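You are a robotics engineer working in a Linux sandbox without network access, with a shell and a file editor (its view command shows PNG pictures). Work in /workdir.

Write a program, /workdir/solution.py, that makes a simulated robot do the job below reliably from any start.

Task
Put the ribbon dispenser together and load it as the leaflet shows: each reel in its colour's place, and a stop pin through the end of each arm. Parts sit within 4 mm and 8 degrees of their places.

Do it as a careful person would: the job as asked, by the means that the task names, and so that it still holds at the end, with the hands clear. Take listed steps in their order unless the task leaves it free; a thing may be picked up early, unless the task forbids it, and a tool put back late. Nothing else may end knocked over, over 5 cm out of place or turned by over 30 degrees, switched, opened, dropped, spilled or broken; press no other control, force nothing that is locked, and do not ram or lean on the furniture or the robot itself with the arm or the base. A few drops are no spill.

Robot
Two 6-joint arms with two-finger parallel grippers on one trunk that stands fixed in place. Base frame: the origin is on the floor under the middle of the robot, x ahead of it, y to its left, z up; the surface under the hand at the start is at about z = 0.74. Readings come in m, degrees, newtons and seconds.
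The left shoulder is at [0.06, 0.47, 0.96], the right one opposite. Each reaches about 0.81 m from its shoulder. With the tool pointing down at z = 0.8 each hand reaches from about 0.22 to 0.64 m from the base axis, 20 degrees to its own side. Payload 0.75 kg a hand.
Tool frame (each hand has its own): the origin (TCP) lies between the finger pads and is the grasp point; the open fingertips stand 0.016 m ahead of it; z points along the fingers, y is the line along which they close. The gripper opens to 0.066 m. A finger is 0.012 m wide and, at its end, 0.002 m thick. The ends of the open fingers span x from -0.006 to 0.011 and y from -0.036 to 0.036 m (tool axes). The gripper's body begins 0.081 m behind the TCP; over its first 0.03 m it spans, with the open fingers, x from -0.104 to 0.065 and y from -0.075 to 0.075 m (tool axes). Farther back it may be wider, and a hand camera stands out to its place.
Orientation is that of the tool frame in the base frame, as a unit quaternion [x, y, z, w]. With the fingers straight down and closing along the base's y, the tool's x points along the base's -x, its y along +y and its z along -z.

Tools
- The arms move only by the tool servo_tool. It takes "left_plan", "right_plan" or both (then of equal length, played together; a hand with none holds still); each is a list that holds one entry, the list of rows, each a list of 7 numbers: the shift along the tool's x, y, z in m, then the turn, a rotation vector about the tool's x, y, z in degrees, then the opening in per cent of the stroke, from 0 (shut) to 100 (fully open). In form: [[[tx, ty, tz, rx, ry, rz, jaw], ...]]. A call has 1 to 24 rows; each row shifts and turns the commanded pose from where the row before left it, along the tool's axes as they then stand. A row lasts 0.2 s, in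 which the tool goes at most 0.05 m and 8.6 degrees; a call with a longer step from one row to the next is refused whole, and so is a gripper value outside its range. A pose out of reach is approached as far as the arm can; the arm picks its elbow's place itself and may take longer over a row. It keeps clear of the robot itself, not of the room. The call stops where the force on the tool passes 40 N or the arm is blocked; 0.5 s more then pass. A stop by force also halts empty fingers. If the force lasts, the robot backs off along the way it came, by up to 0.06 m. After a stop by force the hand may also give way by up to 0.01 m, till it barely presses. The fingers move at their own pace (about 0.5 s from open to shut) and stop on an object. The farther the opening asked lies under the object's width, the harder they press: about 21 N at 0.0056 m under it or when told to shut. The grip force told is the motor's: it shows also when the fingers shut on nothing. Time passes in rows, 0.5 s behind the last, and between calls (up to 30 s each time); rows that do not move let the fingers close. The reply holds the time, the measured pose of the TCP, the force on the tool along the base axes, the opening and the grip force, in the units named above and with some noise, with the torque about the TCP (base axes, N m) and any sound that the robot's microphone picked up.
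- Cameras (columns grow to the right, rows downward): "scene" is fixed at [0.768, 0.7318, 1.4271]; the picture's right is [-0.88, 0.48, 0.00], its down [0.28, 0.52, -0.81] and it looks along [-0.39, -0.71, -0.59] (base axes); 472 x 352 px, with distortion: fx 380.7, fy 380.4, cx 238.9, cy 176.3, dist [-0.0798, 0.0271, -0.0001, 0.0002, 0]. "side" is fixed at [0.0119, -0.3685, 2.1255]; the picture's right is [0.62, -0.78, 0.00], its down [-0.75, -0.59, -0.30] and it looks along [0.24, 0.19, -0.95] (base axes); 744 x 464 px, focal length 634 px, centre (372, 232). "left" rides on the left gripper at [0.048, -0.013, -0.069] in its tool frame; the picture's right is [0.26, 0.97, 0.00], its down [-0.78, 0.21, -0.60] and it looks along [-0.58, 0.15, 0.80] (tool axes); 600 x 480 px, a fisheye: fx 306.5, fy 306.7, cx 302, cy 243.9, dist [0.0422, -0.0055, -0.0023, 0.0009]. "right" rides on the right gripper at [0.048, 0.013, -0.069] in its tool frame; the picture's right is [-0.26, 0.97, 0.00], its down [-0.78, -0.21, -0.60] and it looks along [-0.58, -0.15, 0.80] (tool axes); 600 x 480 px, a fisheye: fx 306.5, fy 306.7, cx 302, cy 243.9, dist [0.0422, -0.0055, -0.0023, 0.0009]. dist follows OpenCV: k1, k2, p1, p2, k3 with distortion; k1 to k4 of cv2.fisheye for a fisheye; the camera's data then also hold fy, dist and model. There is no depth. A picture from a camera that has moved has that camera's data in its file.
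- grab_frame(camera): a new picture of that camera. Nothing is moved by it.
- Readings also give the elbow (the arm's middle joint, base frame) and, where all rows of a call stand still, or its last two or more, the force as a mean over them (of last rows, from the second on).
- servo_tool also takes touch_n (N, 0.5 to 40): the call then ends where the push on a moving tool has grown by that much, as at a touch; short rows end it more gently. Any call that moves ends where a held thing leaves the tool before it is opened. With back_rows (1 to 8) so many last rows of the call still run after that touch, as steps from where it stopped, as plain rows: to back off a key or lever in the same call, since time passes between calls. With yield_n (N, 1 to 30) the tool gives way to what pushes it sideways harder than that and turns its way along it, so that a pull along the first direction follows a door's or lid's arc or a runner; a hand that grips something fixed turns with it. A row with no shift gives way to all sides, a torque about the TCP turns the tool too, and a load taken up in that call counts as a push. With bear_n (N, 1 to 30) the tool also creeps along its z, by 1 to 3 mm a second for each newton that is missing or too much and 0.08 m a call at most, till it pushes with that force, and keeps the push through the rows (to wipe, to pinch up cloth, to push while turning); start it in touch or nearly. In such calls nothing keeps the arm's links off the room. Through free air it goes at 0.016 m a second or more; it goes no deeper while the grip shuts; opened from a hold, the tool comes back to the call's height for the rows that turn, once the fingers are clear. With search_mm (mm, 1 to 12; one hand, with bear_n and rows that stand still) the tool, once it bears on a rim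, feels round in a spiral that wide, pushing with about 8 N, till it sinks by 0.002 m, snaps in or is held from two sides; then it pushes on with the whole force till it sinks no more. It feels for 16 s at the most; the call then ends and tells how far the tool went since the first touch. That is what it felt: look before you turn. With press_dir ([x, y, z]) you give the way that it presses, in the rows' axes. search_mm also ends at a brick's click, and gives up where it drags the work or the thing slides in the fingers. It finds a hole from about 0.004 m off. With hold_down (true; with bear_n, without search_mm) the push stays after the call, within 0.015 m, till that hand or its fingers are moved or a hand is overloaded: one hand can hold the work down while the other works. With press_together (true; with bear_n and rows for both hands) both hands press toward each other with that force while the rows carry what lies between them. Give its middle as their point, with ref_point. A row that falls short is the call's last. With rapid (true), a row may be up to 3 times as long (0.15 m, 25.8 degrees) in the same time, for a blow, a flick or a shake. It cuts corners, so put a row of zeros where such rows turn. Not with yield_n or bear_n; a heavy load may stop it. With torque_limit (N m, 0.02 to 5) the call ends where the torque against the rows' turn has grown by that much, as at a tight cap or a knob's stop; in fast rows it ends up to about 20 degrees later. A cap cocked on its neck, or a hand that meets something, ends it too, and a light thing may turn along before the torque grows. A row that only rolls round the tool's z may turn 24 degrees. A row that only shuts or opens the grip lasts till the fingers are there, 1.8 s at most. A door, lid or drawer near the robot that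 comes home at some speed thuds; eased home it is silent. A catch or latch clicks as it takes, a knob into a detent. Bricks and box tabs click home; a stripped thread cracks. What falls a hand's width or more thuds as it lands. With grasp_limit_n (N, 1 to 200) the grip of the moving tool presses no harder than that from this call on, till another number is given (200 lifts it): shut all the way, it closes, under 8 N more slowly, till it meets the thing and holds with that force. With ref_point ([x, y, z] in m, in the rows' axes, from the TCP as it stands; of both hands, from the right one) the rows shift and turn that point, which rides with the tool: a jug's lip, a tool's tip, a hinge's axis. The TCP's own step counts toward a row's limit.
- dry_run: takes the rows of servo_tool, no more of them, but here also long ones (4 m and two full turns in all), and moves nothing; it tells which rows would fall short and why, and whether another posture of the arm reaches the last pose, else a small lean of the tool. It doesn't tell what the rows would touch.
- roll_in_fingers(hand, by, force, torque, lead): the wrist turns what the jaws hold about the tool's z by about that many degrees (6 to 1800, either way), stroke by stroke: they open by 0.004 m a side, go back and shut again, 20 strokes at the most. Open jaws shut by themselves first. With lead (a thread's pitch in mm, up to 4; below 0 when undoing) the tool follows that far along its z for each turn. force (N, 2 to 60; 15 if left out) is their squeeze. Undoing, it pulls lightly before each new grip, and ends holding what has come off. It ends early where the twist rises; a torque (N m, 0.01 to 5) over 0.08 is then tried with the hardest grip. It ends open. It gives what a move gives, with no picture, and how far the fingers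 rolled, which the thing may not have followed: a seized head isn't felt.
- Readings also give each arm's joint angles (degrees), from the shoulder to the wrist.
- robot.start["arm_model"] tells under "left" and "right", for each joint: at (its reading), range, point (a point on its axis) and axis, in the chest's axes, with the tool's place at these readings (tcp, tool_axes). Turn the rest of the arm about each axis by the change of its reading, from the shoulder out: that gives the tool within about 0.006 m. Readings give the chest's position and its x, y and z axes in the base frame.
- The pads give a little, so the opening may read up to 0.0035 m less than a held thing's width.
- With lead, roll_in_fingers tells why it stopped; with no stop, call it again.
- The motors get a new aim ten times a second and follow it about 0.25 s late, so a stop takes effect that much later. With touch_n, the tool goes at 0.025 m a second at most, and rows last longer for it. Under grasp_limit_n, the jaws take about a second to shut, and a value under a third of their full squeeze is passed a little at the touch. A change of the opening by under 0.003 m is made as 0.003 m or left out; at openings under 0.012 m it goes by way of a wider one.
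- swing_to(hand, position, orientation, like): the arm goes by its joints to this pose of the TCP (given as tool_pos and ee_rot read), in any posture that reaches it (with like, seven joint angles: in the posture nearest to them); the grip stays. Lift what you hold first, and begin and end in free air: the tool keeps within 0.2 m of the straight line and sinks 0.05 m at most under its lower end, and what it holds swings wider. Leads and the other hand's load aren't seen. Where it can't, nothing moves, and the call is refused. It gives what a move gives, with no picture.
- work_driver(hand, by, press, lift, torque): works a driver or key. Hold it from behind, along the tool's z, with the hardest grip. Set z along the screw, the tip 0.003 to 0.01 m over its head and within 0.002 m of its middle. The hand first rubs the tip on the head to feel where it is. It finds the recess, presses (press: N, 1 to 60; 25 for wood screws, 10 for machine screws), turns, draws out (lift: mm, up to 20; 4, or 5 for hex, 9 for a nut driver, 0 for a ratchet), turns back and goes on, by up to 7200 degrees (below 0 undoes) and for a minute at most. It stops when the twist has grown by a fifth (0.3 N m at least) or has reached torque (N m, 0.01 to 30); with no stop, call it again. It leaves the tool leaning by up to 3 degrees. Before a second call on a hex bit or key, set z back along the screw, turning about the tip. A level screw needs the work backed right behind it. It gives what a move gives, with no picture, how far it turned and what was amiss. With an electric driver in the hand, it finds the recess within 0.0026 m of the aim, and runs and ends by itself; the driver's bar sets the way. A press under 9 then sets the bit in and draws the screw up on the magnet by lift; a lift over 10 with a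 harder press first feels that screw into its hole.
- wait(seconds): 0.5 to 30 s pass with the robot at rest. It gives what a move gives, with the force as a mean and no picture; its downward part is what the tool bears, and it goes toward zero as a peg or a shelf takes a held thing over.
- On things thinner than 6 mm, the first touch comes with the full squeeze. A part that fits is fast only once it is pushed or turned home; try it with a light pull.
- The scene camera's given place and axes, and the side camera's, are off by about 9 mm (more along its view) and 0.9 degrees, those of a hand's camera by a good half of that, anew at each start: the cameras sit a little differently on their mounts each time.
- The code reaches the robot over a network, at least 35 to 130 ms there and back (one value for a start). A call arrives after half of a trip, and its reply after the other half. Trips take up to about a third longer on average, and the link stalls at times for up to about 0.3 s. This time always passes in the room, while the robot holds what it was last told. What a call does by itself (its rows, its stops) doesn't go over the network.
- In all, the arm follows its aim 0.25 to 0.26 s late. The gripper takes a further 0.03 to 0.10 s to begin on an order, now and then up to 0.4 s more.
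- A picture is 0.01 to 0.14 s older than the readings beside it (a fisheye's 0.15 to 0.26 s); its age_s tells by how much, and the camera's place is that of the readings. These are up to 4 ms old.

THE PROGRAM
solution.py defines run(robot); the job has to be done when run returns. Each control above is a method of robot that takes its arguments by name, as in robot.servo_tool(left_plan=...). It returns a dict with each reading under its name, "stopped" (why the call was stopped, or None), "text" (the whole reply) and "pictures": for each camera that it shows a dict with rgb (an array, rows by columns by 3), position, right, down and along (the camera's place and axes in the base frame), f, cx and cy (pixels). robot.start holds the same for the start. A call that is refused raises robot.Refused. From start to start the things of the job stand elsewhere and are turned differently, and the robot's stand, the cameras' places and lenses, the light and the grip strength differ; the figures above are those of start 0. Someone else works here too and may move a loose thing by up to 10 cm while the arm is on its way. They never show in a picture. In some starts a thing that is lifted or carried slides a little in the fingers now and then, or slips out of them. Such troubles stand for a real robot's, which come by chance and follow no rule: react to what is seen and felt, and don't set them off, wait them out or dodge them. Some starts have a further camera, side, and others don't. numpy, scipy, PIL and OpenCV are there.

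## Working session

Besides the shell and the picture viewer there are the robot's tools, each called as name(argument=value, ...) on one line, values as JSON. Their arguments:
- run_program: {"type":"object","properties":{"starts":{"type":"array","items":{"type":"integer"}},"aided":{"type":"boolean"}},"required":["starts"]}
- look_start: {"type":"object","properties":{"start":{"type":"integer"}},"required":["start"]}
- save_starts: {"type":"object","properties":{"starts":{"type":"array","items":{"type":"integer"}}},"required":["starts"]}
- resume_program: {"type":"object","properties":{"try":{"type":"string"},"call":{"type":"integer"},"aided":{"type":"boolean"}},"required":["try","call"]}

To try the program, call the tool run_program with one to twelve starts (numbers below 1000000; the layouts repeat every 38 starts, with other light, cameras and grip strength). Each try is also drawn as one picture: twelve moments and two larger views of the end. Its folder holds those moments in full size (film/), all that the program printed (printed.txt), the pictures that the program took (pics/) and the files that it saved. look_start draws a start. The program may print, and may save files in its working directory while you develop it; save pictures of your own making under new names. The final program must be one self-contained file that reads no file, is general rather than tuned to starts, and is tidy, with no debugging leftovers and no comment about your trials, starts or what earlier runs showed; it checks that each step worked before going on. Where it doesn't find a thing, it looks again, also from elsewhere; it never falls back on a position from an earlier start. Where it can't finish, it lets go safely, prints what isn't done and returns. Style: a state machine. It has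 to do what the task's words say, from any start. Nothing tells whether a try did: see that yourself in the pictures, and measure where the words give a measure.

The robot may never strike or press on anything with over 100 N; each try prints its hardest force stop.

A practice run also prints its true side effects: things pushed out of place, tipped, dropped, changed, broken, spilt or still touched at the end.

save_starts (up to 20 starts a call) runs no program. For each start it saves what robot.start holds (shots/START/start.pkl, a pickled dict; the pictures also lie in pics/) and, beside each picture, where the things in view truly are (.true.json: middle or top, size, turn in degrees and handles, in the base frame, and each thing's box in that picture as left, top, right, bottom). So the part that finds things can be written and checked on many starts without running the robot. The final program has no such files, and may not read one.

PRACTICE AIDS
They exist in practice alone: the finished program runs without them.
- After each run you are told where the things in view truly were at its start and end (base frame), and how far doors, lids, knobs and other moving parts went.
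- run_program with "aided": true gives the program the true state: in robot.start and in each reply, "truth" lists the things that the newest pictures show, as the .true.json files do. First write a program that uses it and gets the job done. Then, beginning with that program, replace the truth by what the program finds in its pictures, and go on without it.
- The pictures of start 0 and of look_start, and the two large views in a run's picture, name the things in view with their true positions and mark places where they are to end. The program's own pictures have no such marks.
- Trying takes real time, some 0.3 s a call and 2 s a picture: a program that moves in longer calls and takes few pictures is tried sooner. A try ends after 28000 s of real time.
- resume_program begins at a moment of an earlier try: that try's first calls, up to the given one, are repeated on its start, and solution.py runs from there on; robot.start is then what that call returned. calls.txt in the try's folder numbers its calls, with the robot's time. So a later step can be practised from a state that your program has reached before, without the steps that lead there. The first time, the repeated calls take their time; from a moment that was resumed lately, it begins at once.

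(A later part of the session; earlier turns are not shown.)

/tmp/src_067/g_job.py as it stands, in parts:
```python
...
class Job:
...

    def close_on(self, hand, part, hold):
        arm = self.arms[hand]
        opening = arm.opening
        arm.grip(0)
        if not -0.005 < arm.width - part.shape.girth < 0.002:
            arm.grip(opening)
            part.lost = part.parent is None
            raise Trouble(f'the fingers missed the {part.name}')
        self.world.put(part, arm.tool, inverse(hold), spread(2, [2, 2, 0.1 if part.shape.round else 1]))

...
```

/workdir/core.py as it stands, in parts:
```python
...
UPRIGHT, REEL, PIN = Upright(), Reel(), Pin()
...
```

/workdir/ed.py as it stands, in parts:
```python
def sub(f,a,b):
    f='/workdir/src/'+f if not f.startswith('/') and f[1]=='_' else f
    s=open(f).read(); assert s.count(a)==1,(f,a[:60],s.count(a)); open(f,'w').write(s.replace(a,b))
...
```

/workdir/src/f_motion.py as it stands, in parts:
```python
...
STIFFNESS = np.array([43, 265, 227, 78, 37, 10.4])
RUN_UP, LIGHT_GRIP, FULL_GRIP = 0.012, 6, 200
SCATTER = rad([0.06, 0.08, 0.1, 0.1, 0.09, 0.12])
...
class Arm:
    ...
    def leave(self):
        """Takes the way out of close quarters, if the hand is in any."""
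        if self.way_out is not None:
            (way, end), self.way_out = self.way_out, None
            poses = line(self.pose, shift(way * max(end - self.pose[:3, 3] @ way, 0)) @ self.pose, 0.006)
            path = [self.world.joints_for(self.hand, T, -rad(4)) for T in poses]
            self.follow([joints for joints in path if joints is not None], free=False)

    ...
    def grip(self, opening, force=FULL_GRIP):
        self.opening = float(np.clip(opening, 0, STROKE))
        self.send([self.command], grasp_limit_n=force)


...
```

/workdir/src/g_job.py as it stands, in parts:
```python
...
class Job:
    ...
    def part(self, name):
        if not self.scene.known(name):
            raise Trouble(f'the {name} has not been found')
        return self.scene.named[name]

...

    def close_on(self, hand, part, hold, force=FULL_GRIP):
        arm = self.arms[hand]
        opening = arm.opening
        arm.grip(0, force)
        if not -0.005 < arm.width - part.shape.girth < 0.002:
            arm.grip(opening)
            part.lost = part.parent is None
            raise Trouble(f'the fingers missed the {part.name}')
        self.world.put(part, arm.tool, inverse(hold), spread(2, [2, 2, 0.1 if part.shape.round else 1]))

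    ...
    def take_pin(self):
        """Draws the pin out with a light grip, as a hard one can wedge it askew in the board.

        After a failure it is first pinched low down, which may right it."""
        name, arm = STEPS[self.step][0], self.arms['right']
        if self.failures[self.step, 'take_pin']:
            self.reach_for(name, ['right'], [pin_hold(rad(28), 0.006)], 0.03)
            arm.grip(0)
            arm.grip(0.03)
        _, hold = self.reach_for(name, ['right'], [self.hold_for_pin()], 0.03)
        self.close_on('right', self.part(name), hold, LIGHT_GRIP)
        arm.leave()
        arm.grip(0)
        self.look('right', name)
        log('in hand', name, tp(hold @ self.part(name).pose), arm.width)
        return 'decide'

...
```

```bash
cd /workdir && cat > e_tmp.py <<'EOF'
from ed import *
sub('g_job.py','''    def close_on(self, hand, part, hold, force=FULL_GRIP):
        arm = self.arms[hand]
        opening = arm.opening
        arm.grip(0, force)
''','''    def close_on(self, hand, part, hold):
        """Grips a part. A pin is touched lightly before it is squeezed, as a hard touch can wedge it in the board."""
        arm = self.arms[hand]
        opening = arm.opening
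        if part.shape is PIN:
            arm.grip(0, LIGHT_GRIP)
        arm.grip(0)
''')
sub('g_job.py','''        """Draws the pin out with a light grip, as a hard one can wedge it askew in the board.

        After a failure it is first pinched low down, which may right it."""
''','''        """Draws the pin out of the board. After a failure it is first pinched low down, which may right it."""
''')
sub('g_job.py','''        self.close_on('right', self.part(name), hold, LIGHT_GRIP)
        arm.leave()
        arm.grip(0)
''','''        self.close_on('right', self.part(name), hold)
        arm.leave()
''')
sub('f_motion.py','RUN_UP, LIGHT_GRIP, FULL_GRIP = 0.012, 6, 200','RUN_UP, LIGHT_GRIP, FULL_GRIP = 0.012, 5, 200')
EOF
python3 e_tmp.py && python3 build.py exp.py && python3 -c "import solution" && cat exp.py && cat src/z_dev.py && sed -n 330,560p src/g_job.py
```

```text
def run(robot):
    job=load(robot); drive(job)
import pickle,os,time,sys,glob,traceback
np.set_printoptions(suppress=True,linewidth=200,precision=2)
def sd(C): s=np.sqrt(np.abs(np.diag(C))); return np.r_[s[:3]*1000,deg(s[3:])].round(2)
def tw(t): return np.r_[t[:3]*1000,deg(t[3:])].round(2)
def tp(T): return tw(twist_of(T))
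LOG=open('log.txt','w')
def log(*a): print(*a,file=LOG,flush=True)
class Counted:
    def __init__(s,r): s.r=r; s.n=0; s.start=r.start; s.Refused=r.Refused
    def __getattr__(s,k):
        f=getattr(s.r,k)
        def g(**a):
            out=f(**a); s.n+=1
            if k not in('wait','grab_frame'):
                h='left' if 'left_plan' in a or a.get('hand')=='left' else 'right'
                opt={x:y for x,y in a.items() if not x.endswith('plan') and k!='swing_to' and x!='press_dir'}
                log(f"   [{s.n}] {out['time']} {k[:5]} {h[0]} n={len(a.get(h+'_plan',[[]])[0])} {opt or ''} p={out[h+'_tool_pos']} F={out[h+'_contact_force']} w={out[h+'_gripper_width']}",
                    {x:y for x,y in out.items() if y is not None and x not in s.start and x not in('pictures','text') and 'mean force' not in x and 'allow' not in x} or '',out['stopped'] or '')
                s.text=out['text']
            return out
        return g
DUMP=False; FITS=[]; VIEW=[None,0]
_fit=World.fit
def _fit2(self,view,part,*a,**k):
    f=_fit(self,view,part,*a,**k); f.view=view; f.name=part.name; f.screens=self.screens(view.hand,part) if DUMP else None; FITS.append(f); return f
World.fit=_fit2
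def flush():
    v=VIEW[0]
    if v is not None:
        im=cv2.resize(v.rgb[...,::-1],None,fx=2,fy=2,interpolation=cv2.INTER_CUBIC); txt=[]
        for f in FITS:
            if f.view is not v or not hasattr(f,'outline'): continue
            txt.append(f'{f.name}:{f.support:.2f}/{f.evidence:.0f}/{f.surprise:.0f}')
            for p,m,c in zip(f.outline.pixels(f.pose)[0],f.met,f.outline.clear):
                cv2.circle(im,tuple(((p+0.5)*2-0.5).round().astype(int)),1,(0,255,0) if m and c else (0,0,255) if c else (255,128,0),-1)
        cv2.imwrite(f'o{VIEW[1]:04d}.jpg',im[::-1,::-1],[cv2.IMWRITE_JPEG_QUALITY,85]); log(f'  view {VIEW[1]} {v.hand[0]}',*[t for t in txt if not t.startswith('None')])
        if DUMP: pickle.dump((v.rgb,v.centre,v.focal,v.lens,v.hand,v.width,[(f.name,f.pose,f.support,f.screens.solids,f.screens.balls) for f in FITS if f.view is v and hasattr(f,'outline') and f.name]),open(f'f{VIEW[1]:04d}.pkl','wb'))
    FITS.clear(); VIEW[0]=None
_view=Rig.view
def _view2(self,hand,*a,**k):
    flush(); v=_view(self,hand,*a,**k); VIEW[:]=[v,self.robot.n]; return v
Rig.view=_view2
_call=Rig.call
def _call2(self,*a,**k): flush(); return _call(self,*a,**k)
Rig.call=_call2
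class Pk(pickle.Pickler):
    def persistent_id(s,o):
        if isinstance(o,Counted): return 'robot'
        if isinstance(o,Shape):
            for k,v in globals().items():
                if v is o: return k
        if isinstance(o,type) and globals().get(o.__name__) is o: return o.__name__
def save(job):
    job.rig.take(job.rig.robot.wait(seconds=0.5)); r=job.rig.reply
    job.rig.reply={k:v for k,v in r.items() if k!='pictures'}
    n=job.rig.robot.n
    with open(f"ck_{r['time']}_{r['left_tool_pos'][0]}_{r['right_tool_pos'][0]}_{n}.pkl",'wb') as f: Pk(f).dump(job)
    log(f"STATE {job.state} {getattr(job,'step','')} at call {n}, t={r['time']}, cpu={time.process_time():.0f}")
def load(robot):
    robot=Counted(robot); r=robot.start
    if r['time']<0.3: return Job(robot)
    key=np.array([r['time'],r['left_tool_pos'][0],r['right_tool_pos'][0]]); log('resume at',key.tolist())
    f=min(sorted(glob.glob("/workdir/runs/*/ck_*.pkl")),key=lambda f:np.abs(np.array(f.split('ck_')[1].split('_')[:3],float)-key)@[1,3000,3000]); log(f)
    u=pickle.Unpickler(open(f,'rb')); u.persistent_load=lambda k: robot if k=='robot' else globals()[k]
    robot.n=int(f[:-4].split('_')[-1]); job=u.load()
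    job.__dict__.setdefault('dip',3.3)
    return job
def report(job):
    W=job.world
    log('PARTS',*[f"{p.name} {tp(W.pose(p))[:3].round(0)};" for p in W.parts]); log('offsets',[deg(W.chain[h].offsets) for h in SIDE])
def drive(job,until=(),troubles=12):
    try:
        while job.state and job.state not in until and sum(job.failures.values())<troubles:
            if job.state not in('decide','recover'): save(job)
            job.advance()
        save(job); print('undone:',job.undone())
    except Exception:
        flush(); log(traceback.format_exc()); print(traceback.format_exc().splitlines()[-1])
    flush(); report(job)
_trim=Arm.trim
def _trim2(self,T,point,*a,**k):
    m=self.miss(T,point); r=_trim(self,T,point,*a,**k); log('    trim',tw(m),'->',tw(self.miss(T,point))); return r
Arm.trim=_trim2
        grid = np.mgrid[0.25:0.7:0.11, -0.48:0.5:0.16].reshape(2, -1).T + world.random.uniform(-0.03, 0.03, 2)
        views = {hand: deque(maxlen=4) for hand in SIDE}
        for place in [start] + sorted(grid, key=lambda place: norm(place - start)):
            hand = min(SIDE, key=lambda hand: (world.load(hand) is not None, -SIDE[hand] * place[1]))
            if world.load(OTHER[hand]) is None:
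                self.park(OTHER[hand])
            height = max(0.79, world.pose(part)[2, 3] + 0.03 if part and part.parent else 0)
            side = unit(Z + 0.3 * unit((SHOULDER[hand] - [*place, 0]) * [1, 1, 0]))
            T = self.vantage(hand, [[*place, height]], side, 0.26 if name in ('upright', 'foot') else 0.2)
            if T is None:
                continue
            self.arms[hand].opening = STROKE
            self.arms[hand].travel(T)
            views[hand].append(self.rig.view(hand))
            if part is not None and self.scene.refit(views[hand][-1], part):
                part.lost = False
            elif name in RIBBONS or name in PINS:
                self.scene.find_astray(views[hand][-1], name)
            self.scene.scan(views[hand][-1])
            self.scene.review(views[hand])
            if self.scene.known(name):
                return 'decide'
        self.visits[self.step, 'search'] += 4
        raise Trouble(f'the {name} is nowhere to be seen')

    def inspect(self):
        """Sees that all pins are still home; they keep the reels in their places."""
        for side, hand in HAND_FOR.items():
            self.park(OTHER[hand])
            for k, (name, _, end, _) in enumerate(STEPS):
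                if name in PINS and end == side:
                    self.step = k
                    self.placed.remove(name)
                    self.watch_socket(hand, 0.16)
                    self.look(hand, 'upright', name)
                    if not self.pin_home():
                        return 'decide'
                    self.placed.add(name)
        return 'finish'

    # ------------------------------------------------------------ the foot

    def lay_out(self):
        """Fences the leaflet off, and picks a site for the foot between the boards, where both hands reach."""
        left, right = (self.where(hand + ' board') for hand in SIDE)
        self.world.fences = [solid(box([apply(right, [0.19, 0, 0])[0], -0.6, TABLE], [0.95, 0.05, 1.07]))]
        x = (apply(left, [-0.15, -0.12, 0])[0] + apply(right, [-0.15, 0.12, 0])[0]) / 2 + 0.075
        low, high = (apply(T, [x - T[0, 3], s * 0.12, 0])[1] + s * 0.143 for T, s in ((right, 1), (left, -1)))
        self.site = standing(x, np.clip(0.25 * (0.35 - x), low, high), FOOT_TOP, -np.pi / 2)

    def place_foot(self):
        """Slides and turns the foot, with the fingertips in its slot, till the slot points at the robot."""
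        foot, start = self.part('foot'), self.where('foot')
        goal = FOOT.nearest(self.site, start)
        far = norm((goal - start)[:2, 3]) > 0.015
        if not far and abs(wrap(yaw_of(goal) - yaw_of(start))) < rad(8):
            return 'take_upright'
        options = []
        for hand in SIDE:
            for lean, roll in itertools.product(rad([-10, 0, 10]), (0, np.pi)):
                hold = leaning([0, 0, -0.011], lean, 0, roll) @ shift([-0.0035, 0, -0.016])
                options.append((1 - abs(lean), hand, 0.040, hold, goal))
            away = bearing(start[:3, 3] - SHOULDER[hand]) - yaw_of(start)
            for lean, roll in itertools.product(rad([15, 22, 30, 38]), rad([0, 90, -90]) if far else ()):
                hold = leaning([0, 0, -0.008], lean, away, roll) @ shift([-0.004, 0, -0.016])
                options.append((-lean / 2, hand, 0.0, hold, standing(*goal[:3, 3], yaw_of(start))))

        def merit(bonus, hand, _, hold, end):
            return bonus + self.ease(hand, *(raised(T @ hold, 0.03) for T in [start] + slide(start, end)))

        _, hand, opening, hold, end = choose(options, merit, 'the foot is out of reach')
        arm = self.arms[hand]
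        self.park(OTHER[hand])
        arm.opening = 0.04
        arm.travel(raised(start @ hold, 0.04))
        arm.mark_exit(Z)
        self.look(hand, 'foot')
        arm.opening, start = opening, self.where('foot')
        arm.glide(raised(start @ hold, 0.018))
        arm.settle(raised(start @ hold, 0.018), mm=[1.5, 1.5, 3], degrees=3)
        arm.glide(start @ hold, step=0.004, free=False)
        self.stir()
        if arm.miss(start @ hold, np.eye(4))[2] > 0.006:
            raise Trouble('the fingers missed the slot')
        beyond = end @ turn(Z * np.clip(wrap(yaw_of(end) - yaw_of(start)), -rad(4), rad(4)))
        arm.follow([arm.reach(T @ hold) for T in slide(start, beyond)], free=False)
        reached = arm.pose @ inverse(hold)
        self.world.put(foot, None, standing(*reached[:2, 3], FOOT_TOP, yaw_of(reached)),
                       standing_doubt(FOOT, 5, 3 if opening else 8))
        arm.leave()
        arm.opening = STROKE
        arm.travel(raised(arm.pose, 0.05))
        self.look(hand, 'foot')
        return 'place_foot'

    # ------------------------------------------------------------ the upright

    def seat(self):
        """Where the upright belongs: in the foot's slot, with its front toward the robot."""
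        return FOOT.nearest(self.where('foot'), self.site)

    def seating(self, hold):
        """The poses that the left hand passes as it seats the upright in some hold."""
        seat = self.seat()
        return raised(seat @ hold, 0.06), seat @ hold, seat @ tenon_pose([0, 0, 0], *TENON_TILT) @ hold

    def seating_hold(self):
        holds = [(upright_hold(lean, roll),) for lean in rad([15, 25, 35]) for roll in (0, np.pi)]
        return choose(holds, lambda hold: self.ease('left', *self.seating(hold)), 'the slot is out of reach')[0]

    def take_upright(self):
        """Grips the plate by its top, if possible so that it can be seated in the same hold.

        A hand that has to lean across the plate tips it its way as it closes."""
        arm, upright, point = self.arms['left'], self.part('upright'), UPRIGHT_GRIP
        start, room, options = self.where('upright'), Room(self.world, 'left', STROKE, ignore=[upright], alone=True), []
        for lean, roll in itertools.product(rad(np.arange(-20, 71, 5)), (0, np.pi)):
            hold = upright_hold(lean, roll)
            seating = self.ease('left', *self.seating(hold)) if lean < rad(46) else -np.inf
            for across in rad(np.arange(-30, 31, 5)):
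                bonus = -np.interp(deg(lean), [-20, 15, 35, 70], [0.06, 0, 0.035, 0.3]) - 2 * abs(across) - 0.02 * roll
                options.append((bonus, seating, shift(point) @ turn(Y * across) @ shift(-point), hold))

        def merit(bonus, seating, tip, hold):
            grasp = start @ tip @ hold
            ease = self.ease('left', backed(grasp, 0.07), grasp, raised(grasp, 0.03))
            if ease == -np.inf or room.gap(arm.reach(grasp)) < 0.005:
                return -np.inf
            return bonus + max(min(ease, seating), ease - 1.2)

        _, _, tip, hold = choose(options, merit, 'the upright is out of reach')
        log('hold', tp(tip)[4], tp(hold))
        self.park('right')
        arm.opening = STROKE
        arm.travel(backed(start @ tip @ hold, 0.07))
        arm.mark_exit(-arm.pose[:3, 2])
        self.look('left', 'upright')
        arm.glide(self.where('upright') @ tip @ hold)
        self.look('left', 'upright')
        arm.settle(self.where('upright') @ tip @ hold, mm=[3, 1, 3], degrees=2)
        stood = self.where('upright')
        self.close_on('left', upright, hold)
        arm.mark_exit(Z, 0.03)
        arm.leave()
        self.glance('left', 'upright')
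        log('in hand', tp(hold @ upright.pose), arm.width)
        if self.hangs_loosely():
            arm.glide(raised(arm.pose, min((stood - self.where('upright'))[2, 3], 0)), step=0.004, free=False)
            self.let_go('left', stood)
            raise Trouble('the upright has slid in the fingers')
        return 'seat_upright'

    def hangs_loosely(self):
        """Whether the upright has slid so far that the fingers hold it only by its top."""
        return inverse(self.part('upright').pose)[2, 3] > UPRIGHT_GRIP[2] + 0.016

    def seat_upright(self):
        """Dips a corner of the tenon into the slot, slides it against two walls, straightens it and pushes it home.

        The plate pivots in the fingers at the least push on that corner, so the hand bears down only at the end.
        The corner's dip, in mm, while it is straightened is made deeper if it comes out and shallower if it jams."""
        arm, foot, upright = self.arms['left'], self.part('foot'), self.part('upright')

        def at(*place):
            return self.seat() @ tenon_pose(*place) @ inverse(upright.pose)

        def bear(T, force):
            arm.bear(T, self.seat()[:3, :3] @ force, apply(upright.pose, TENON_CORNER))
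            self.stir()

        def measure():
            """Where the tenon's corner is from that of the slot's mouth, in mm, and its forward tilt in degrees."""
            if upright in self.glance('right', 'foot', 'upright'):
                raise Trouble('the tenon does not show')
            T = inverse(self.seat()) @ self.world.pose(upright)
            log('==', ((apply(T, TENON_CORNER) - TENON_CORNER * [1, 1, 0]) / MM).round(1), tp(T)[3:].round(1), tp(self.seat())[[0, 1, 5]])
            return *(apply(T, TENON_CORNER) - SLOT_CORNER) / MM, deg(np.arcsin(T[2, 1]))

        if any(self.world.joints_for('left', T) is None for T in self.seating(inverse(upright.pose))):
            return 'put_down'
        self.world.reframe(foot, inverse(foot.pose) @ self.seat())
        arm.travel(at([0, 0, 45]))
        unseen = self.glance('left', 'upright')
        arm.glide(at([0, 0, 18]))
        over_slot = apply(self.seat(), box([0.0095, -0.03, 0.001], [0.0096, 0.03, 0.015]))
        self.watch('right', over_slot, unit([-0.7, -0.7, 0.5]))
        if unseen:
            self.look('right', 'foot', 'upright')
        if self.hangs_loosely():
            return 'put_down'
        arm.mark_exit(Z)
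        arm.glide(at([4, 7, 9], *TENON_TILT))
        self.look('right', 'foot', 'upright')
        arm.glide(at([4, 7, 3], *TENON_TILT), step=0.003)
        corner = upright.pose @ shift(TENON_CORNER)
        arm.settle(at([4, 7, 3], *TENON_TILT), mm=[1.2, 2, 1.2], degrees=[1, 1, 0.7], point=corner)
        bear(at([4, 7, -2.2], *TENON_TILT), [0, 0, -1])
        bear(at([0, 7, -2.8], *TENON_TILT), [-1.5, 0, -1])
        if measure()[2] > -1.2:
            raise Trouble('the tenon missed its slot')
        bear(at([0, 7, -4], 0, TENON_TILT[1]), [-1, 0, -1])
        height = -4.5
        for _ in range(3):
            bear(at([0, 0, min(height, -4.5)], 0, TENON_TILT[1]), [0, -1, 0])
            _, gap, height, _ = measure()
            if gap < 1.3 - 0.2 * height:
                break
        for _ in range(3):
            bear(at([0, -2, -self.dip], 0, -0.5), [0, -1, 0])
            _, _, height, tilt = measure()
            if tilt < 2:
                break
        if tilt > 3.5 or height > -1:
            self.dip = np.clip(self.dip + (1.5 if height > -1 else -1.5), 2, 7)
            raise Trouble('the tenon does not come straight in its slot')
        for depth, force in ((9, 2), (20, 5), (20, 10), (20, 20)):
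            bear(at([0, 0, -depth]), [0, 0, -force])
            _, _, height, tilt = measure()
            if height < -19.2 or tilt > 3.5 or height > -2.5:
                break
        if height > -18.5:
            raise Trouble('the tenon does not go home')
        bear(at([0, 0, -20]), [0, 0, -5])
        self.world.put(upright, foot, np.eye(4), spread(0.15, 0.2))
        arm.grip(0.04)
        arm.mark_exit(-arm.pose[:3, 2], 0.06)
        arm.leave()
        self.stir()
        self.look('right', 'upright')
        return 'decide'
```

run_program(starts=[2035,2036,2037,2038,2039,2040,2041,2042,2043,2044,2045,2046])

```text
start 2035: the program ran to its end; ended at 1197 s after 723 calls; force stops 0; side effects: none; picture: runs/079_start2035/film.png
truly, at the start (base frame, m): dispenser foot middle [0.455, -0.104, 0.754], turned -83.0 degrees; dispenser upright middle [0.485, 0.247, 0.81], turned -89.0 degrees; ribbon reel middle [0.373, 0.331, 0.77], turned -89.0 degrees; ribbon reel middle [0.296, -0.455, 0.77], turned -93.0 degrees; ribbon reel middle [0.337, 0.242, 0.77], turned -126.0 degrees; ribbon reel middle [0.38, -0.459, 0.77], turned -93.0 degrees; ribbon reel middle [0.292, 0.157, 0.77], turned -89.0 degrees; ribbon reel middle [0.304, -0.283, 0.77], turned -93.0 degrees; ribbon reel middle [0.289, 0.329, 0.77], turned -89.0 degrees; ribbon reel middle [0.376, 0.159, 0.77], turned -89.0 degrees; ribbon reel middle [0.3, -0.369, 0.77], turned -93.0 degrees; ribbon reel middle [0.388, -0.287, 0.77], turned -93.0 degrees; stop pin middle [0.527, -0.305, 0.761], turned -93.0 degrees; stop pin middle [0.524, -0.355, 0.761], turned -93.0 degrees; stop pin middle [0.522, -0.405, 0.761], turned -93.0 degrees; stop pin middle [0.519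, -0.455, 0.761], turned -93.0 degrees
truly, at the end (base frame, m): dispenser foot middle [0.353, -0.016, 0.754], turned -88.0 degrees; dispenser upright middle [0.353, -0.016, 0.814], turned -88.0 degrees; ribbon reel middle [0.302, 0.004, 0.81], turned -178.0 degrees; ribbon reel middle [0.301, 0.029, 0.81], turned 2.0 degrees; ribbon reel middle [0.301, 0.054, 0.81], turned -178.0 degrees; ribbon reel middle [0.304, -0.039, 0.81], turned 2.0 degrees; ribbon reel middle [0.305, -0.064, 0.81], turned -178.0 degrees; ribbon reel middle [0.305, -0.089, 0.81], turned 2.0 degrees; ribbon reel middle [0.402, 0.008, 0.855], turned -178.0 degrees; ribbon reel middle [0.402, 0.033, 0.855], turned -178.0 degrees; ribbon reel middle [0.404, -0.036, 0.855], turned 2.0 degrees; ribbon reel middle [0.404, -0.061, 0.855], turned 2.0 degrees; stop pin middle [0.4, 0.054, 0.864], turned 19.0 degrees; stop pin middle [0.405, -0.081, 0.864], turned 30.0 degrees; stop pin middle [0.306, -0.11, 0.819], turned -51.0 degrees; stop pin middle [0.3, 0.076, 0.819], turned 42.0 degrees
undone: []

start 2036: the program ran to its end; ended at 1163 s after 746 calls; force stops 0; side effects: none; picture: runs/079_start2036/film.png
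truly, at the start (base frame, m): dispenser foot middle [0.459, 0.007, 0.754], turned -84.0 degrees; dispenser upright middle [0.624, 0.313, 0.806], turned 52.0 degrees; ribbon reel middle [0.405, 0.453, 0.77], turned -91.0 degrees; ribbon reel middle [0.305, -0.351, 0.77], turned -93.0 degrees; ribbon reel middle [0.352, 0.377, 0.77], turned 134.0 degrees; ribbon reel middle [0.389, -0.355, 0.77], turned -93.0 degrees; ribbon reel middle [0.317, 0.283, 0.77], turned -91.0 degrees; ribbon reel middle [0.315, -0.179, 0.77], turned -93.0 degrees; ribbon reel middle [0.321, 0.455, 0.77], turned -91.0 degrees; ribbon reel middle [0.401, 0.281, 0.771], turned -91.0 degrees; ribbon reel middle [0.389, -0.26, 0.77], turned 46.0 degrees; ribbon reel middle [0.398, -0.184, 0.77], turned -93.0 degrees; stop pin middle [0.537, -0.203, 0.761], turned -93.0 degrees; stop pin middle [0.534, -0.253, 0.761], turned -93.0 degrees; stop pin middle [0.531, -0.302, 0.761], turned -93.0 degrees; stop pin middle [0.528, -0.352, 0.761], turned -93.0 degrees
truly, at the end (base frame, m): dispenser foot middle [0.364, -0.001, 0.754], turned -92.0 degrees; dispenser upright middle [0.364, -0.001, 0.814], turned -92.0 degrees; ribbon reel middle [0.315, 0.022, 0.81], turned 178.0 degrees; ribbon reel middle [0.316, 0.047, 0.81], turned -2.0 degrees; ribbon reel middle [0.317, 0.072, 0.81], turned -2.0 degrees; ribbon reel middle [0.314, -0.021, 0.81], turned -2.0 degrees; ribbon reel middle [0.313, -0.046, 0.81], turned -2.0 degrees; ribbon reel middle [0.312, -0.071, 0.81], turned -2.0 degrees; ribbon reel middle [0.415, 0.019, 0.855], turned 178.0 degrees; ribbon reel middle [0.416, 0.044, 0.855], turned 178.0 degrees; ribbon reel middle [0.414, -0.024, 0.855], turned -2.0 degrees; ribbon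 reel middle [0.413, -0.05, 0.855], turned -2.0 degrees; stop pin middle [0.412, -0.07, 0.864], turned -54.0 degrees; stop pin middle [0.417, 0.065, 0.864], turned -64.0 degrees; stop pin middle [0.318, 0.094, 0.819], turned -65.0 degrees; reel board middle [0.437, 0.366, 0.749], turned -91.0 degrees
undone: []

start 2037: the program ran to its end; ended at 1254 s after 793 calls; force stops 0; side effects: none; picture: runs/079_start2037/film.png
truly, at the start (base frame, m): dispenser foot middle [0.447, 0.054, 0.754], turned 79.0 degrees; dispenser upright middle [0.501, 0.354, 0.81], turned -89.0 degrees; ribbon reel middle [0.389, 0.438, 0.77], turned -89.0 degrees; ribbon reel middle [0.293, -0.361, 0.77], turned -90.0 degrees; ribbon reel middle [0.349, 0.362, 0.77], turned 89.0 degrees; ribbon reel middle [0.377, -0.361, 0.771], turned -90.0 degrees; ribbon reel middle [0.309, 0.264, 0.77], turned -89.0 degrees; ribbon reel middle [0.292, -0.189, 0.77], turned -90.0 degrees; ribbon reel middle [0.305, 0.436, 0.77], turned -89.0 degrees; ribbon reel middle [0.393, 0.266, 0.77], turned -89.0 degrees; ribbon reel middle [0.334, -0.281, 0.77], turned 178.0 degrees; ribbon reel middle [0.376, -0.189, 0.77], turned -90.0 degrees; stop pin middle [0.515, -0.2, 0.761], turned -90.0 degrees; stop pin middle [0.515, -0.25, 0.761], turned -90.0 degrees; stop pin middle [0.515, -0.3, 0.761], turned -90.0 degrees; stop pin middle [0.516, -0.35, 0.761], turned -90.0 degrees
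truly, at the end (base frame, m): dispenser foot middle [0.352, 0.009, 0.754], turned 93.0 degrees; dispenser upright middle [0.353, 0.009, 0.814], turned -87.0 degrees; ribbon reel middle [0.302, 0.029, 0.81], turned -177.0 degrees; ribbon reel middle [0.3, 0.054, 0.81], turned -177.0 degrees; ribbon reel middle [0.3, 0.079, 0.81], turned 3.0 degrees; ribbon reel middle [0.303, -0.014, 0.81], turned 3.0 degrees; ribbon reel middle [0.305, -0.04, 0.81], turned -177.0 degrees; ribbon reel middle [0.306, -0.065, 0.81], turned 3.0 degrees; ribbon reel middle [0.402, 0.033, 0.855], turned -177.0 degrees; ribbon reel middle [0.4, 0.058, 0.855], turned -177.0 degrees; ribbon reel middle [0.403, -0.01, 0.855], turned -177.0 degrees; ribbon reel middle [0.404, -0.035, 0.855], turned 3.0 degrees; stop pin middle [0.298, 0.101, 0.819], turned -67.0 degrees; stop pin middle [0.307, -0.086, 0.819], turned -58.0 degrees; stop pin middle [0.405, -0.056, 0.864], turned -56.0 degrees; reel board middle [0.425, 0.353, 0.749], turned -89.0 degrees
In the state thread_reel: the upright does not show where it should be.
In the state thread_reel: the upright does not show where it should be.
undone: []

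start 2038: the program ran to its end; ended at 1158 s after 703 calls; force stops 0; side effects: none; picture: runs/079_start2038/film.png
truly, at the start (base frame, m): dispenser foot middle [0.443, -0.006, 0.754], turned -51.0 degrees; dispenser upright middle [0.502, 0.314, 0.81], turned -87.0 degrees; ribbon reel middle [0.387, 0.393, 0.77], turned -87.0 degrees; ribbon reel middle [0.297, -0.413, 0.77], turned -91.0 degrees; ribbon reel middle [0.308, 0.302, 0.77], turned -87.0 degrees; ribbon reel middle [0.381, -0.415, 0.77], turned -91.0 degrees; ribbon reel middle [0.314, 0.216, 0.77], turned -87.0 degrees; ribbon reel middle [0.301, -0.241, 0.77], turned -91.0 degrees; ribbon reel middle [0.303, 0.388, 0.77], turned -87.0 degrees; ribbon reel middle [0.397, 0.221, 0.77], turned -87.0 degrees; ribbon reel middle [0.405, -0.338, 0.77], turned -168.0 degrees; ribbon reel middle [0.385, -0.243, 0.77], turned -91.0 degrees; stop pin middle [0.523, -0.256, 0.761], turned -91.0 degrees; stop pin middle [0.522, -0.306, 0.761], turned -91.0 degrees; stop pin middle [0.521, -0.356, 0.761], turned -91.0 degrees; stop pin middle [0.52, -0.406, 0.761], turned -91.0 degrees
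truly, at the end (base frame, m): dispenser foot middle [0.355, 0.003, 0.754], turned -88.0 degrees; dispenser upright middle [0.355, 0.002, 0.814], turned -88.0 degrees; ribbon reel middle [0.304, 0.022, 0.81], turned -178.0 degrees; ribbon reel middle [0.303, 0.047, 0.81], turned 2.0 degrees; ribbon reel middle [0.302, 0.072, 0.81], turned -178.0 degrees; ribbon reel middle [0.306, -0.021, 0.81], turned 2.0 degrees; ribbon reel middle [0.307, -0.046, 0.81], turned 3.0 degrees; ribbon reel middle [0.308, -0.072, 0.81], turned 2.0 degrees; ribbon reel middle [0.404, 0.026, 0.855], turned -178.0 degrees; ribbon reel middle [0.403, 0.051, 0.855], turned -178.0 degrees; ribbon reel middle [0.406, -0.017, 0.855], turned -178.0 degrees; ribbon reel middle [0.407, -0.043, 0.855], turned 3.0 degrees; stop pin middle [0.301, 0.094, 0.819], turned -59.0 degrees; stop pin middle [0.402, 0.072, 0.864], turned -58.0 degrees; stop pin middle [0.309, -0.093, 0.819], turned -47.0 degrees; stop pin middle [0.408, -0.063, 0.864], turned 31.0 degrees
undone: []

start 2039: the program ran to its end; ended at 1318 s after 890 calls; force stops 0; side effects: none; picture: runs/079_start2039/film.png
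truly, at the start (base frame, m): dispenser foot middle [0.442, 0.043, 0.754], turned 169.0 degrees; dispenser upright middle [0.501, 0.346, 0.81], turned -91.0 degrees; ribbon reel middle [0.394, 0.435, 0.77], turned -91.0 degrees; ribbon reel middle [0.296, -0.372, 0.77], turned -90.0 degrees; ribbon reel middle [0.294, 0.357, 0.77], turned 157.0 degrees; ribbon reel middle [0.38, -0.372, 0.77], turned -90.0 degrees; ribbon reel middle [0.305, 0.265, 0.77], turned -91.0 degrees; ribbon reel middle [0.296, -0.2, 0.77], turned -90.0 degrees; ribbon reel middle [0.31, 0.437, 0.77], turned -91.0 degrees; ribbon reel middle [0.389, 0.263, 0.77], turned -91.0 degrees; ribbon reel middle [0.355, -0.294, 0.77], turned 126.0 degrees; ribbon reel middle [0.38, -0.2, 0.77], turned -90.0 degrees; stop pin middle [0.519, -0.21, 0.761], turned -90.0 degrees; stop pin middle [0.519, -0.26, 0.761], turned -90.0 degrees; stop pin middle [0.519, -0.31, 0.761], turned -90.0 degrees; stop pin middle [0.519, -0.36, 0.761], turned -90.0 degrees
truly, at the end (base frame, m): dispenser foot middle [0.348, 0.002, 0.754], turned 90.0 degrees; dispenser upright middle [0.348, 0.002, 0.814], turned -90.0 degrees; ribbon reel middle [0.299, 0.024, 0.81], turned 180.0 degrees; ribbon reel middle [0.298, 0.049, 0.81], turned 0.0 degrees; ribbon reel middle [0.298, 0.074, 0.81], turned 0.0 degrees; ribbon reel middle [0.299, -0.019, 0.81], turned 0.0 degrees; ribbon reel middle [0.298, -0.045, 0.81], turned 0.0 degrees; ribbon reel middle [0.298, -0.07, 0.81], turned 0.0 degrees; ribbon reel middle [0.398, 0.024, 0.855], turned 180.0 degrees; ribbon reel middle [0.399, 0.049, 0.855], turned 180.0 degrees; ribbon reel middle [0.398, -0.02, 0.855], turned 180.0 degrees; ribbon reel middle [0.398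, -0.045, 0.855], turned 0.0 degrees; stop pin middle [0.299, -0.091, 0.819], turned -60.0 degrees; stop pin middle [0.298, 0.096, 0.819], turned -59.0 degrees; stop pin middle [0.398, 0.07, 0.864], turned -55.0 degrees; stop pin middle [0.398, -0.065, 0.864], turned -49.0 degrees
In the state thread_reel: the green does not show where it should be.
undone: []

start 2040: the program ran to its end; ended at 1199 s after 758 calls; force stops 0; side effects: none; picture: runs/079_start2040/film.png
truly, at the start (base frame, m): dispenser foot middle [0.451, -0.062, 0.754], turned 87.0 degrees; dispenser upright middle [0.508, 0.246, 0.81], turned -83.0 degrees; ribbon reel middle [0.389, 0.319, 0.77], turned -83.0 degrees; ribbon reel middle [0.294, -0.428, 0.77], turned -98.0 degrees; ribbon reel middle [0.341, 0.226, 0.77], turned 61.0 degrees; ribbon reel middle [0.377, -0.44, 0.77], turned -98.0 degrees; ribbon reel middle [0.325, 0.139, 0.77], turned -83.0 degrees; ribbon reel middle [0.318, -0.258, 0.77], turned -98.0 degrees; ribbon reel middle [0.305, 0.309, 0.77], turned -83.0 degrees; ribbon reel middle [0.409, 0.148, 0.77], turned -83.0 degrees; ribbon reel middle [0.306, -0.343, 0.77], turned -98.0 degrees; ribbon reel middle [0.401, -0.269, 0.77], turned -98.0 degrees; stop pin middle [0.537, -0.3, 0.761], turned -98.0 degrees; stop pin middle [0.53, -0.349, 0.761], turned -98.0 degrees; stop pin middle [0.523, -0.399, 0.761], turned -98.0 degrees; stop pin middle [0.516, -0.448, 0.761], turned -98.0 degrees
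truly, at the end (base frame, m): dispenser foot middle [0.379, -0.028, 0.754], turned 88.0 degrees; dispenser upright middle [0.38, -0.028, 0.814], turned -92.0 degrees; ribbon reel middle [0.33, -0.005, 0.81], turned 178.0 degrees; ribbon reel middle [0.331, 0.02, 0.81], turned -2.0 degrees; ribbon reel middle [0.332, 0.045, 0.81], turned -2.0 degrees; ribbon reel middle [0.329, -0.048, 0.81], turned -2.0 degrees; ribbon reel middle [0.328, -0.073, 0.81], turned -2.0 degrees; ribbon reel middle [0.328, -0.098, 0.81], turned -2.0 degrees; ribbon reel middle [0.43, -0.007, 0.855], turned 178.0 degrees; ribbon reel middle [0.431, 0.018, 0.855], turned 178.0 degrees; ribbon reel middle [0.429, -0.051, 0.855], turned -2.0 degrees; ribbon reel middle [0.428, -0.076, 0.855], turned -2.0 degrees; stop pin middle [0.327, -0.12, 0.819], turned 7.0 degrees; stop pin middle [0.332, 0.067, 0.819], turned 22.0 degrees; stop pin middle [0.427, -0.097, 0.864], turned 30.0 degrees; stop pin middle [0.431, 0.039, 0.864], turned 40.0 degrees
undone: []

start 2041: the program ran to its end; ended at 1168 s after 736 calls; force stops 0; side effects: none; picture: runs/079_start2041/film.png
truly, at the start (base frame, m): dispenser foot middle [0.451, -0.069, 0.754], turned -4.0 degrees; dispenser upright middle [0.489, 0.256, 0.81], turned -92.0 degrees; ribbon reel middle [0.382, 0.346, 0.77], turned -92.0 degrees; ribbon reel middle [0.318, -0.457, 0.77], turned -92.0 degrees; ribbon reel middle [0.295, 0.264, 0.77], turned -92.0 degrees; ribbon reel middle [0.402, -0.46, 0.77], turned -92.0 degrees; ribbon reel middle [0.291, 0.178, 0.77], turned -92.0 degrees; ribbon reel middle [0.323, -0.285, 0.77], turned -92.0 degrees; ribbon reel middle [0.298, 0.35, 0.77], turned -92.0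 degrees; ribbon reel middle [0.375, 0.175, 0.77], turned -92.0 degrees; ribbon reel middle [0.321, -0.371, 0.77], turned -92.0 degrees; ribbon reel middle [0.407, -0.288, 0.77], turned -92.0 degrees; stop pin middle [0.546, -0.303, 0.761], turned -92.0 degrees; stop pin middle [0.544, -0.353, 0.761], turned -92.0 degrees; stop pin middle [0.543, -0.403, 0.761], turned -92.0 degrees; stop pin middle [0.541, -0.453, 0.761], turned -92.0 degrees
truly, at the end (base frame, m): dispenser foot middle [0.341, 0.008, 0.754], turned -87.0 degrees; dispenser upright middle [0.341, 0.008, 0.814], turned -87.0 degrees; ribbon reel middle [0.29, 0.027, 0.81], turned -177.0 degrees; ribbon reel middle [0.288, 0.052, 0.81], turned -177.0 degrees; ribbon reel middle [0.287, 0.077, 0.81], turned -177.0 degrees; ribbon reel middle [0.292, -0.016, 0.81], turned 3.0 degrees; ribbon reel middle [0.293, -0.041, 0.81], turned -177.0 degrees; ribbon reel middle [0.295, -0.067, 0.81], turned 3.0 degrees; ribbon reel middle [0.39, 0.032, 0.855], turned -177.0 degrees; ribbon reel middle [0.388, 0.057, 0.855], turned -177.0 degrees; ribbon reel middle [0.392, -0.011, 0.855], turned 4.0 degrees; ribbon reel middle [0.393, -0.037, 0.855], turned 4.0 degrees; stop pin middle [0.387, 0.078, 0.864], turned 22.0 degrees; stop pin middle [0.296, -0.088, 0.819], turned 23.0 degrees; stop pin middle [0.286, 0.098, 0.819], turned 32.0 degrees; stop pin middle [0.395, -0.057, 0.864], turned 46.0 degrees
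undone: []

start 2042: the program ran to its end; ended at 1263 s after 832 calls; force stops 0; side effects: none; picture: runs/079_start2042/film.png
truly, at the start (base frame, m): dispenser foot middle [0.453, -0.003, 0.754], turned -22.0 degrees; dispenser upright middle [0.494, 0.339, 0.81], turned -90.0 degrees; ribbon reel middle [0.383, 0.425, 0.77], turned -90.0 degrees; ribbon reel middle [0.314, -0.363, 0.77], turned -90.0 degrees; ribbon reel middle [0.274, 0.339, 0.77], turned -158.0 degrees; ribbon reel middle [0.398, -0.362, 0.77], turned -90.0 degrees; ribbon reel middle [0.3, 0.253, 0.77], turned -90.0 degrees; ribbon reel middle [0.313, -0.191, 0.77], turned -90.0 degrees; ribbon reel middle [0.299, 0.425, 0.77], turned -90.0 degrees; ribbon reel middle [0.384, 0.253, 0.77], turned -90.0 degrees; ribbon reel middle [0.384, -0.278, 0.77], turned -67.0 degrees; ribbon reel middle [0.397, -0.19, 0.77], turned -90.0 degrees; stop pin middle [0.536, -0.2, 0.761], turned -90.0 degrees; stop pin middle [0.536, -0.25, 0.761], turned -90.0 degrees; stop pin middle [0.537, -0.3, 0.761], turned -90.0 degrees; stop pin middle [0.537, -0.35, 0.761], turned -90.0 degrees
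truly, at the end (base frame, m): dispenser foot middle [0.36, -0.002, 0.754], turned -86.0 degrees; dispenser upright middle [0.36, -0.002, 0.814], turned -86.0 degrees; ribbon reel middle [0.309, 0.015, 0.81], turned -176.0 degrees; ribbon reel middle [0.307, 0.04, 0.81], turned 4.0 degrees; ribbon reel middle [0.305, 0.065, 0.81], turned -175.0 degrees; ribbon reel middle [0.312, -0.028, 0.81], turned 4.0 degrees; ribbon reel middle [0.314, -0.053, 0.81], turned -175.0 degrees; ribbon reel middle [0.316, -0.078, 0.81], turned 5.0 degrees; ribbon reel middle [0.409, 0.023, 0.855], turned -176.0 degrees; ribbon reel middle [0.407, 0.048, 0.855], turned -176.0 degrees; ribbon reel middle [0.412, -0.02, 0.855], turned 4.0 degrees; ribbon reel middle [0.414, -0.045, 0.855], turned 4.0 degrees; stop pin middle [0.318, -0.099, 0.819], turned 5.0 degrees; stop pin middle [0.304, 0.087, 0.819], turned 15.0 degrees; stop pin middle [0.405, 0.069, 0.864], turned 28.0 degrees; stop pin middle [0.415, -0.066, 0.864], turned -45.0 degrees
undone: []

start 2043: the program ran to its end; ended at 1224 s after 773 calls; force stops 0; side effects: none; picture: runs/079_start2043/film.png
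truly, at the start (base frame, m): dispenser foot middle [0.495, 0.009, 0.754], turned 19.0 degrees; dispenser upright middle [0.638, 0.332, 0.806], turned -9.0 degrees; ribbon reel middle [0.444, 0.424, 0.77], turned -94.0 degrees; ribbon reel middle [0.346, -0.355, 0.77], turned -94.0 degrees; ribbon reel middle [0.355, 0.344, 0.77], turned -94.0 degrees; ribbon reel middle [0.429, -0.361, 0.77], turned -94.0 degrees; ribbon reel middle [0.349, 0.258, 0.77], turned -94.0 degrees; ribbon reel middle [0.358, -0.184, 0.77], turned -94.0 degrees; ribbon reel middle [0.36, 0.43, 0.77], turned -94.0 degrees; ribbon reel middle [0.433, 0.252, 0.77], turned -94.0 degrees; ribbon reel middle [0.352, -0.27, 0.77], turned -94.0 degrees; ribbon reel middle [0.442, -0.19, 0.77], turned -94.0 degrees; stop pin middle [0.58, -0.211, 0.761], turned -94.0 degrees; stop pin middle [0.576, -0.261, 0.761], turned -94.0 degrees; stop pin middle [0.572, -0.311, 0.761], turned -94.0 degrees; stop pin middle [0.569, -0.36, 0.761], turned -94.0 degrees
truly, at the end (base frame, m): dispenser foot middle [0.398, -0.01, 0.754], turned 90.0 degrees; dispenser upright middle [0.398, -0.01, 0.814], turned -90.0 degrees; ribbon reel middle [0.348, 0.012, 0.81], turned 180.0 degrees; ribbon reel middle [0.349, 0.037, 0.81], turned 0.0 degrees; ribbon reel middle [0.349, 0.062, 0.81], turned 180.0 degrees; ribbon reel middle [0.348, -0.031, 0.81], turned 0.0 degrees; ribbon reel middle [0.348, -0.056, 0.81], turned 180.0 degrees; ribbon reel middle [0.348, -0.081, 0.81], turned 0.0 degrees; ribbon reel middle [0.448, 0.011, 0.855], turned 180.0 degrees; ribbon reel middle [0.448, 0.036, 0.855], turned 180.0 degrees; ribbon reel middle [0.448, -0.032, 0.855], turned 0.0 degrees; ribbon reel middle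 [0.448, -0.057, 0.855], turned 0.0 degrees; stop pin middle [0.348, -0.103, 0.819], turned -46.0 degrees; stop pin middle [0.349, 0.084, 0.819], turned 7.0 degrees; stop pin middle [0.449, 0.057, 0.864], turned -63.0 degrees; stop pin middle [0.447, -0.078, 0.864], turned -47.0 degrees
undone: []

start 2044: the program ran to its end; ended at 1223 s after 774 calls; force stops 0; side effects: none; picture: runs/079_start2044/film.png
truly, at the start (base frame, m): dispenser foot middle [0.539, 0.013, 0.754], turned 105.0 degrees; dispenser upright middle [0.599, 0.285, 0.81], turned -89.0 degrees; ribbon reel middle [0.488, 0.369, 0.77], turned -89.0 degrees; ribbon reel middle [0.395, -0.414, 0.77], turned -90.0 degrees; ribbon reel middle [0.444, 0.282, 0.77], turned 68.0 degrees; ribbon reel middle [0.479, -0.414, 0.77], turned -90.0 degrees; ribbon reel middle [0.406, 0.196, 0.77], turned -89.0 degrees; ribbon reel middle [0.394, -0.242, 0.77], turned -90.0 degrees; ribbon reel middle [0.404, 0.368, 0.77], turned -89.0 degrees; ribbon reel middle [0.489, 0.197, 0.77], turned -89.0 degrees; ribbon reel middle [0.395, -0.328, 0.77], turned -90.0 degrees; ribbon reel middle [0.478, -0.242, 0.77], turned -90.0 degrees; stop pin middle [0.617, -0.251, 0.761], turned -90.0 degrees; stop pin middle [0.617, -0.301, 0.761], turned -90.0 degrees; stop pin middle [0.618, -0.351, 0.761], turned -90.0 degrees; stop pin middle [0.618, -0.401, 0.761], turned -90.0 degrees
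truly, at the end (base frame, m): dispenser foot middle [0.455, -0.018, 0.754], turned 91.0 degrees; dispenser upright middle [0.455, -0.019, 0.814], turned -89.0 degrees; ribbon reel middle [0.404, 0.002, 0.81], turned -179.0 degrees; ribbon reel middle [0.404, 0.027, 0.81], turned 1.0 degrees; ribbon reel middle [0.404, 0.052, 0.81], turned 1.0 degrees; ribbon reel middle [0.405, -0.041, 0.81], turned 1.0 degrees; ribbon reel middle [0.406, -0.066, 0.81], turned -179.0 degrees; ribbon reel middle [0.406, -0.092, 0.81], turned 2.0 degrees; ribbon reel middle [0.504, 0.004, 0.855], turned -179.0 degrees; ribbon reel middle [0.504, 0.029, 0.855], turned -179.0 degrees; ribbon reel middle [0.505, -0.039, 0.855], turned 1.0 degrees; ribbon reel middle [0.506, -0.065, 0.855], turned 1.0 degrees; stop pin middle [0.503, 0.05, 0.864], turned -60.0 degrees; stop pin middle [0.506, -0.086, 0.864], turned 3.0 degrees; stop pin middle [0.403, 0.074, 0.819], turned -40.0 degrees; reel and pin board middle [0.512, -0.327, 0.749], turned -90.0 degrees
undone: []

start 2045: the program ran to its end; ended at 1249 s after 812 calls; force stops 0; side effects: none; picture: runs/079_start2045/film.png
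truly, at the start (base frame, m): dispenser foot middle [0.455, 0.054, 0.754], turned 17.0 degrees; dispenser upright middle [0.494, 0.356, 0.81], turned -96.0 degrees; ribbon reel middle [0.393, 0.452, 0.77], turned -96.0 degrees; ribbon reel middle [0.307, -0.371, 0.77], turned -90.0 degrees; ribbon reel middle [0.346, 0.386, 0.77], turned -91.0 degrees; ribbon reel middle [0.391, -0.371, 0.77], turned -90.0 degrees; ribbon reel middle [0.293, 0.289, 0.77], turned -96.0 degrees; ribbon reel middle [0.307, -0.199, 0.77], turned -90.0 degrees; ribbon reel middle [0.31, 0.46, 0.77], turned -96.0 degrees; ribbon reel middle [0.376, 0.281, 0.77], turned -96.0 degrees; ribbon reel middle [0.412, -0.285, 0.77], turned -9.0 degrees; ribbon reel middle [0.391, -0.199, 0.77], turned -90.0 degrees; stop pin middle [0.53, -0.21, 0.761], turned -90.0 degrees; stop pin middle [0.53, -0.26, 0.761], turned -90.0 degrees; stop pin middle [0.53, -0.31, 0.761], turned -90.0 degrees; stop pin middle [0.53, -0.36, 0.761], turned -90.0 degrees
truly, at the end (base frame, m): dispenser foot middle [0.336, 0.001, 0.754], turned 86.0 degrees; dispenser upright middle [0.336, 0.001, 0.814], turned -94.0 degrees; ribbon reel middle [0.288, 0.025, 0.81], turned 176.0 degrees; ribbon reel middle [0.29, 0.05, 0.81], turned -4.0 degrees; ribbon reel middle [0.291, 0.076, 0.81], turned 176.0 degrees; ribbon reel middle [0.285, -0.018, 0.81], turned -4.0 degrees; ribbon reel middle [0.283, -0.043, 0.81], turned -3.0 degrees; ribbon reel middle [0.281, -0.068, 0.81], turned -4.0 degrees; ribbon reel middle [0.388, 0.019, 0.855], turned 176.0 degrees; ribbon reel middle [0.389, 0.044, 0.855], turned 176.0 degrees; ribbon reel middle [0.385, -0.024, 0.855], turned 176.0 degrees; ribbon reel middle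 [0.383, -0.049, 0.855], turned -4.0 degrees; stop pin middle [0.28, -0.089, 0.819], turned 2.0 degrees; stop pin middle [0.381, -0.07, 0.864], turned 7.0 degrees; stop pin middle [0.391, 0.065, 0.864], turned 19.0 degrees; stop pin middle [0.292, 0.097, 0.819], turned 26.0 degrees
undone: []

start 2046: the program ran to its end; ended at 1251 s after 778 calls; force stops 0; side effects: none; picture: runs/079_start2046/film.png
truly, at the start (base frame, m): dispenser foot middle [0.459, -0.039, 0.754], turned -111.0 degrees; dispenser upright middle [0.498, 0.312, 0.81], turned -94.0 degrees; ribbon reel middle [0.394, 0.406, 0.77], turned -94.0 degrees; ribbon reel middle [0.319, -0.446, 0.77], turned -82.0 degrees; ribbon reel middle [0.338, 0.318, 0.77], turned 41.0 degrees; ribbon reel middle [0.402, -0.434, 0.77], turned -82.0 degrees; ribbon reel middle [0.299, 0.24, 0.77], turned -94.0 degrees; ribbon reel middle [0.294, -0.276, 0.77], turned -82.0 degrees; ribbon reel middle [0.31, 0.411, 0.77], turned -94.0 degrees; ribbon reel middle [0.382, 0.234, 0.77], turned -94.0 degrees; ribbon reel middle [0.42, -0.356, 0.77], turned -93.0 degrees; ribbon reel middle [0.377, -0.264, 0.77], turned -82.0 degrees; stop pin middle [0.517, -0.255, 0.761], turned -82.0 degrees; stop pin middle [0.524, -0.305, 0.761], turned -82.0 degrees; stop pin middle [0.531, -0.354, 0.761], turned -82.0 degrees; stop pin middle [0.538, -0.404, 0.761], turned -82.0 degrees
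truly, at the end (base frame, m): dispenser foot middle [0.345, 0.011, 0.754], turned -95.0 degrees; dispenser upright middle [0.345, 0.011, 0.814], turned -95.0 degrees; ribbon reel middle [0.296, 0.037, 0.81], turned 175.0 degrees; ribbon reel middle [0.299, 0.062, 0.81], turned -5.0 degrees; ribbon reel middle [0.301, 0.087, 0.81], turned -5.0 degrees; ribbon reel middle [0.293, -0.006, 0.81], turned -5.0 degrees; ribbon reel middle [0.291, -0.031, 0.81], turned -4.0 degrees; ribbon reel middle [0.289, -0.056, 0.81], turned -4.0 degrees; ribbon reel middle [0.396, 0.029, 0.855], turned 175.0 degrees; ribbon reel middle [0.398, 0.054, 0.855], turned 175.0 degrees; ribbon reel middle [0.393, -0.015, 0.855], turned -5.0 degrees; ribbon reel middle [0.391, -0.04, 0.855], turned -5.0 degrees; stop pin middle [0.4, 0.074, 0.864], turned -65.0 degrees; stop pin middle [0.389, -0.06, 0.864], turned -55.0 degrees; stop pin middle [0.288, -0.078, 0.819], turned -45.0 degrees; stop pin middle [0.302, 0.108, 0.819], turned -46.0 degrees
undone: []
```

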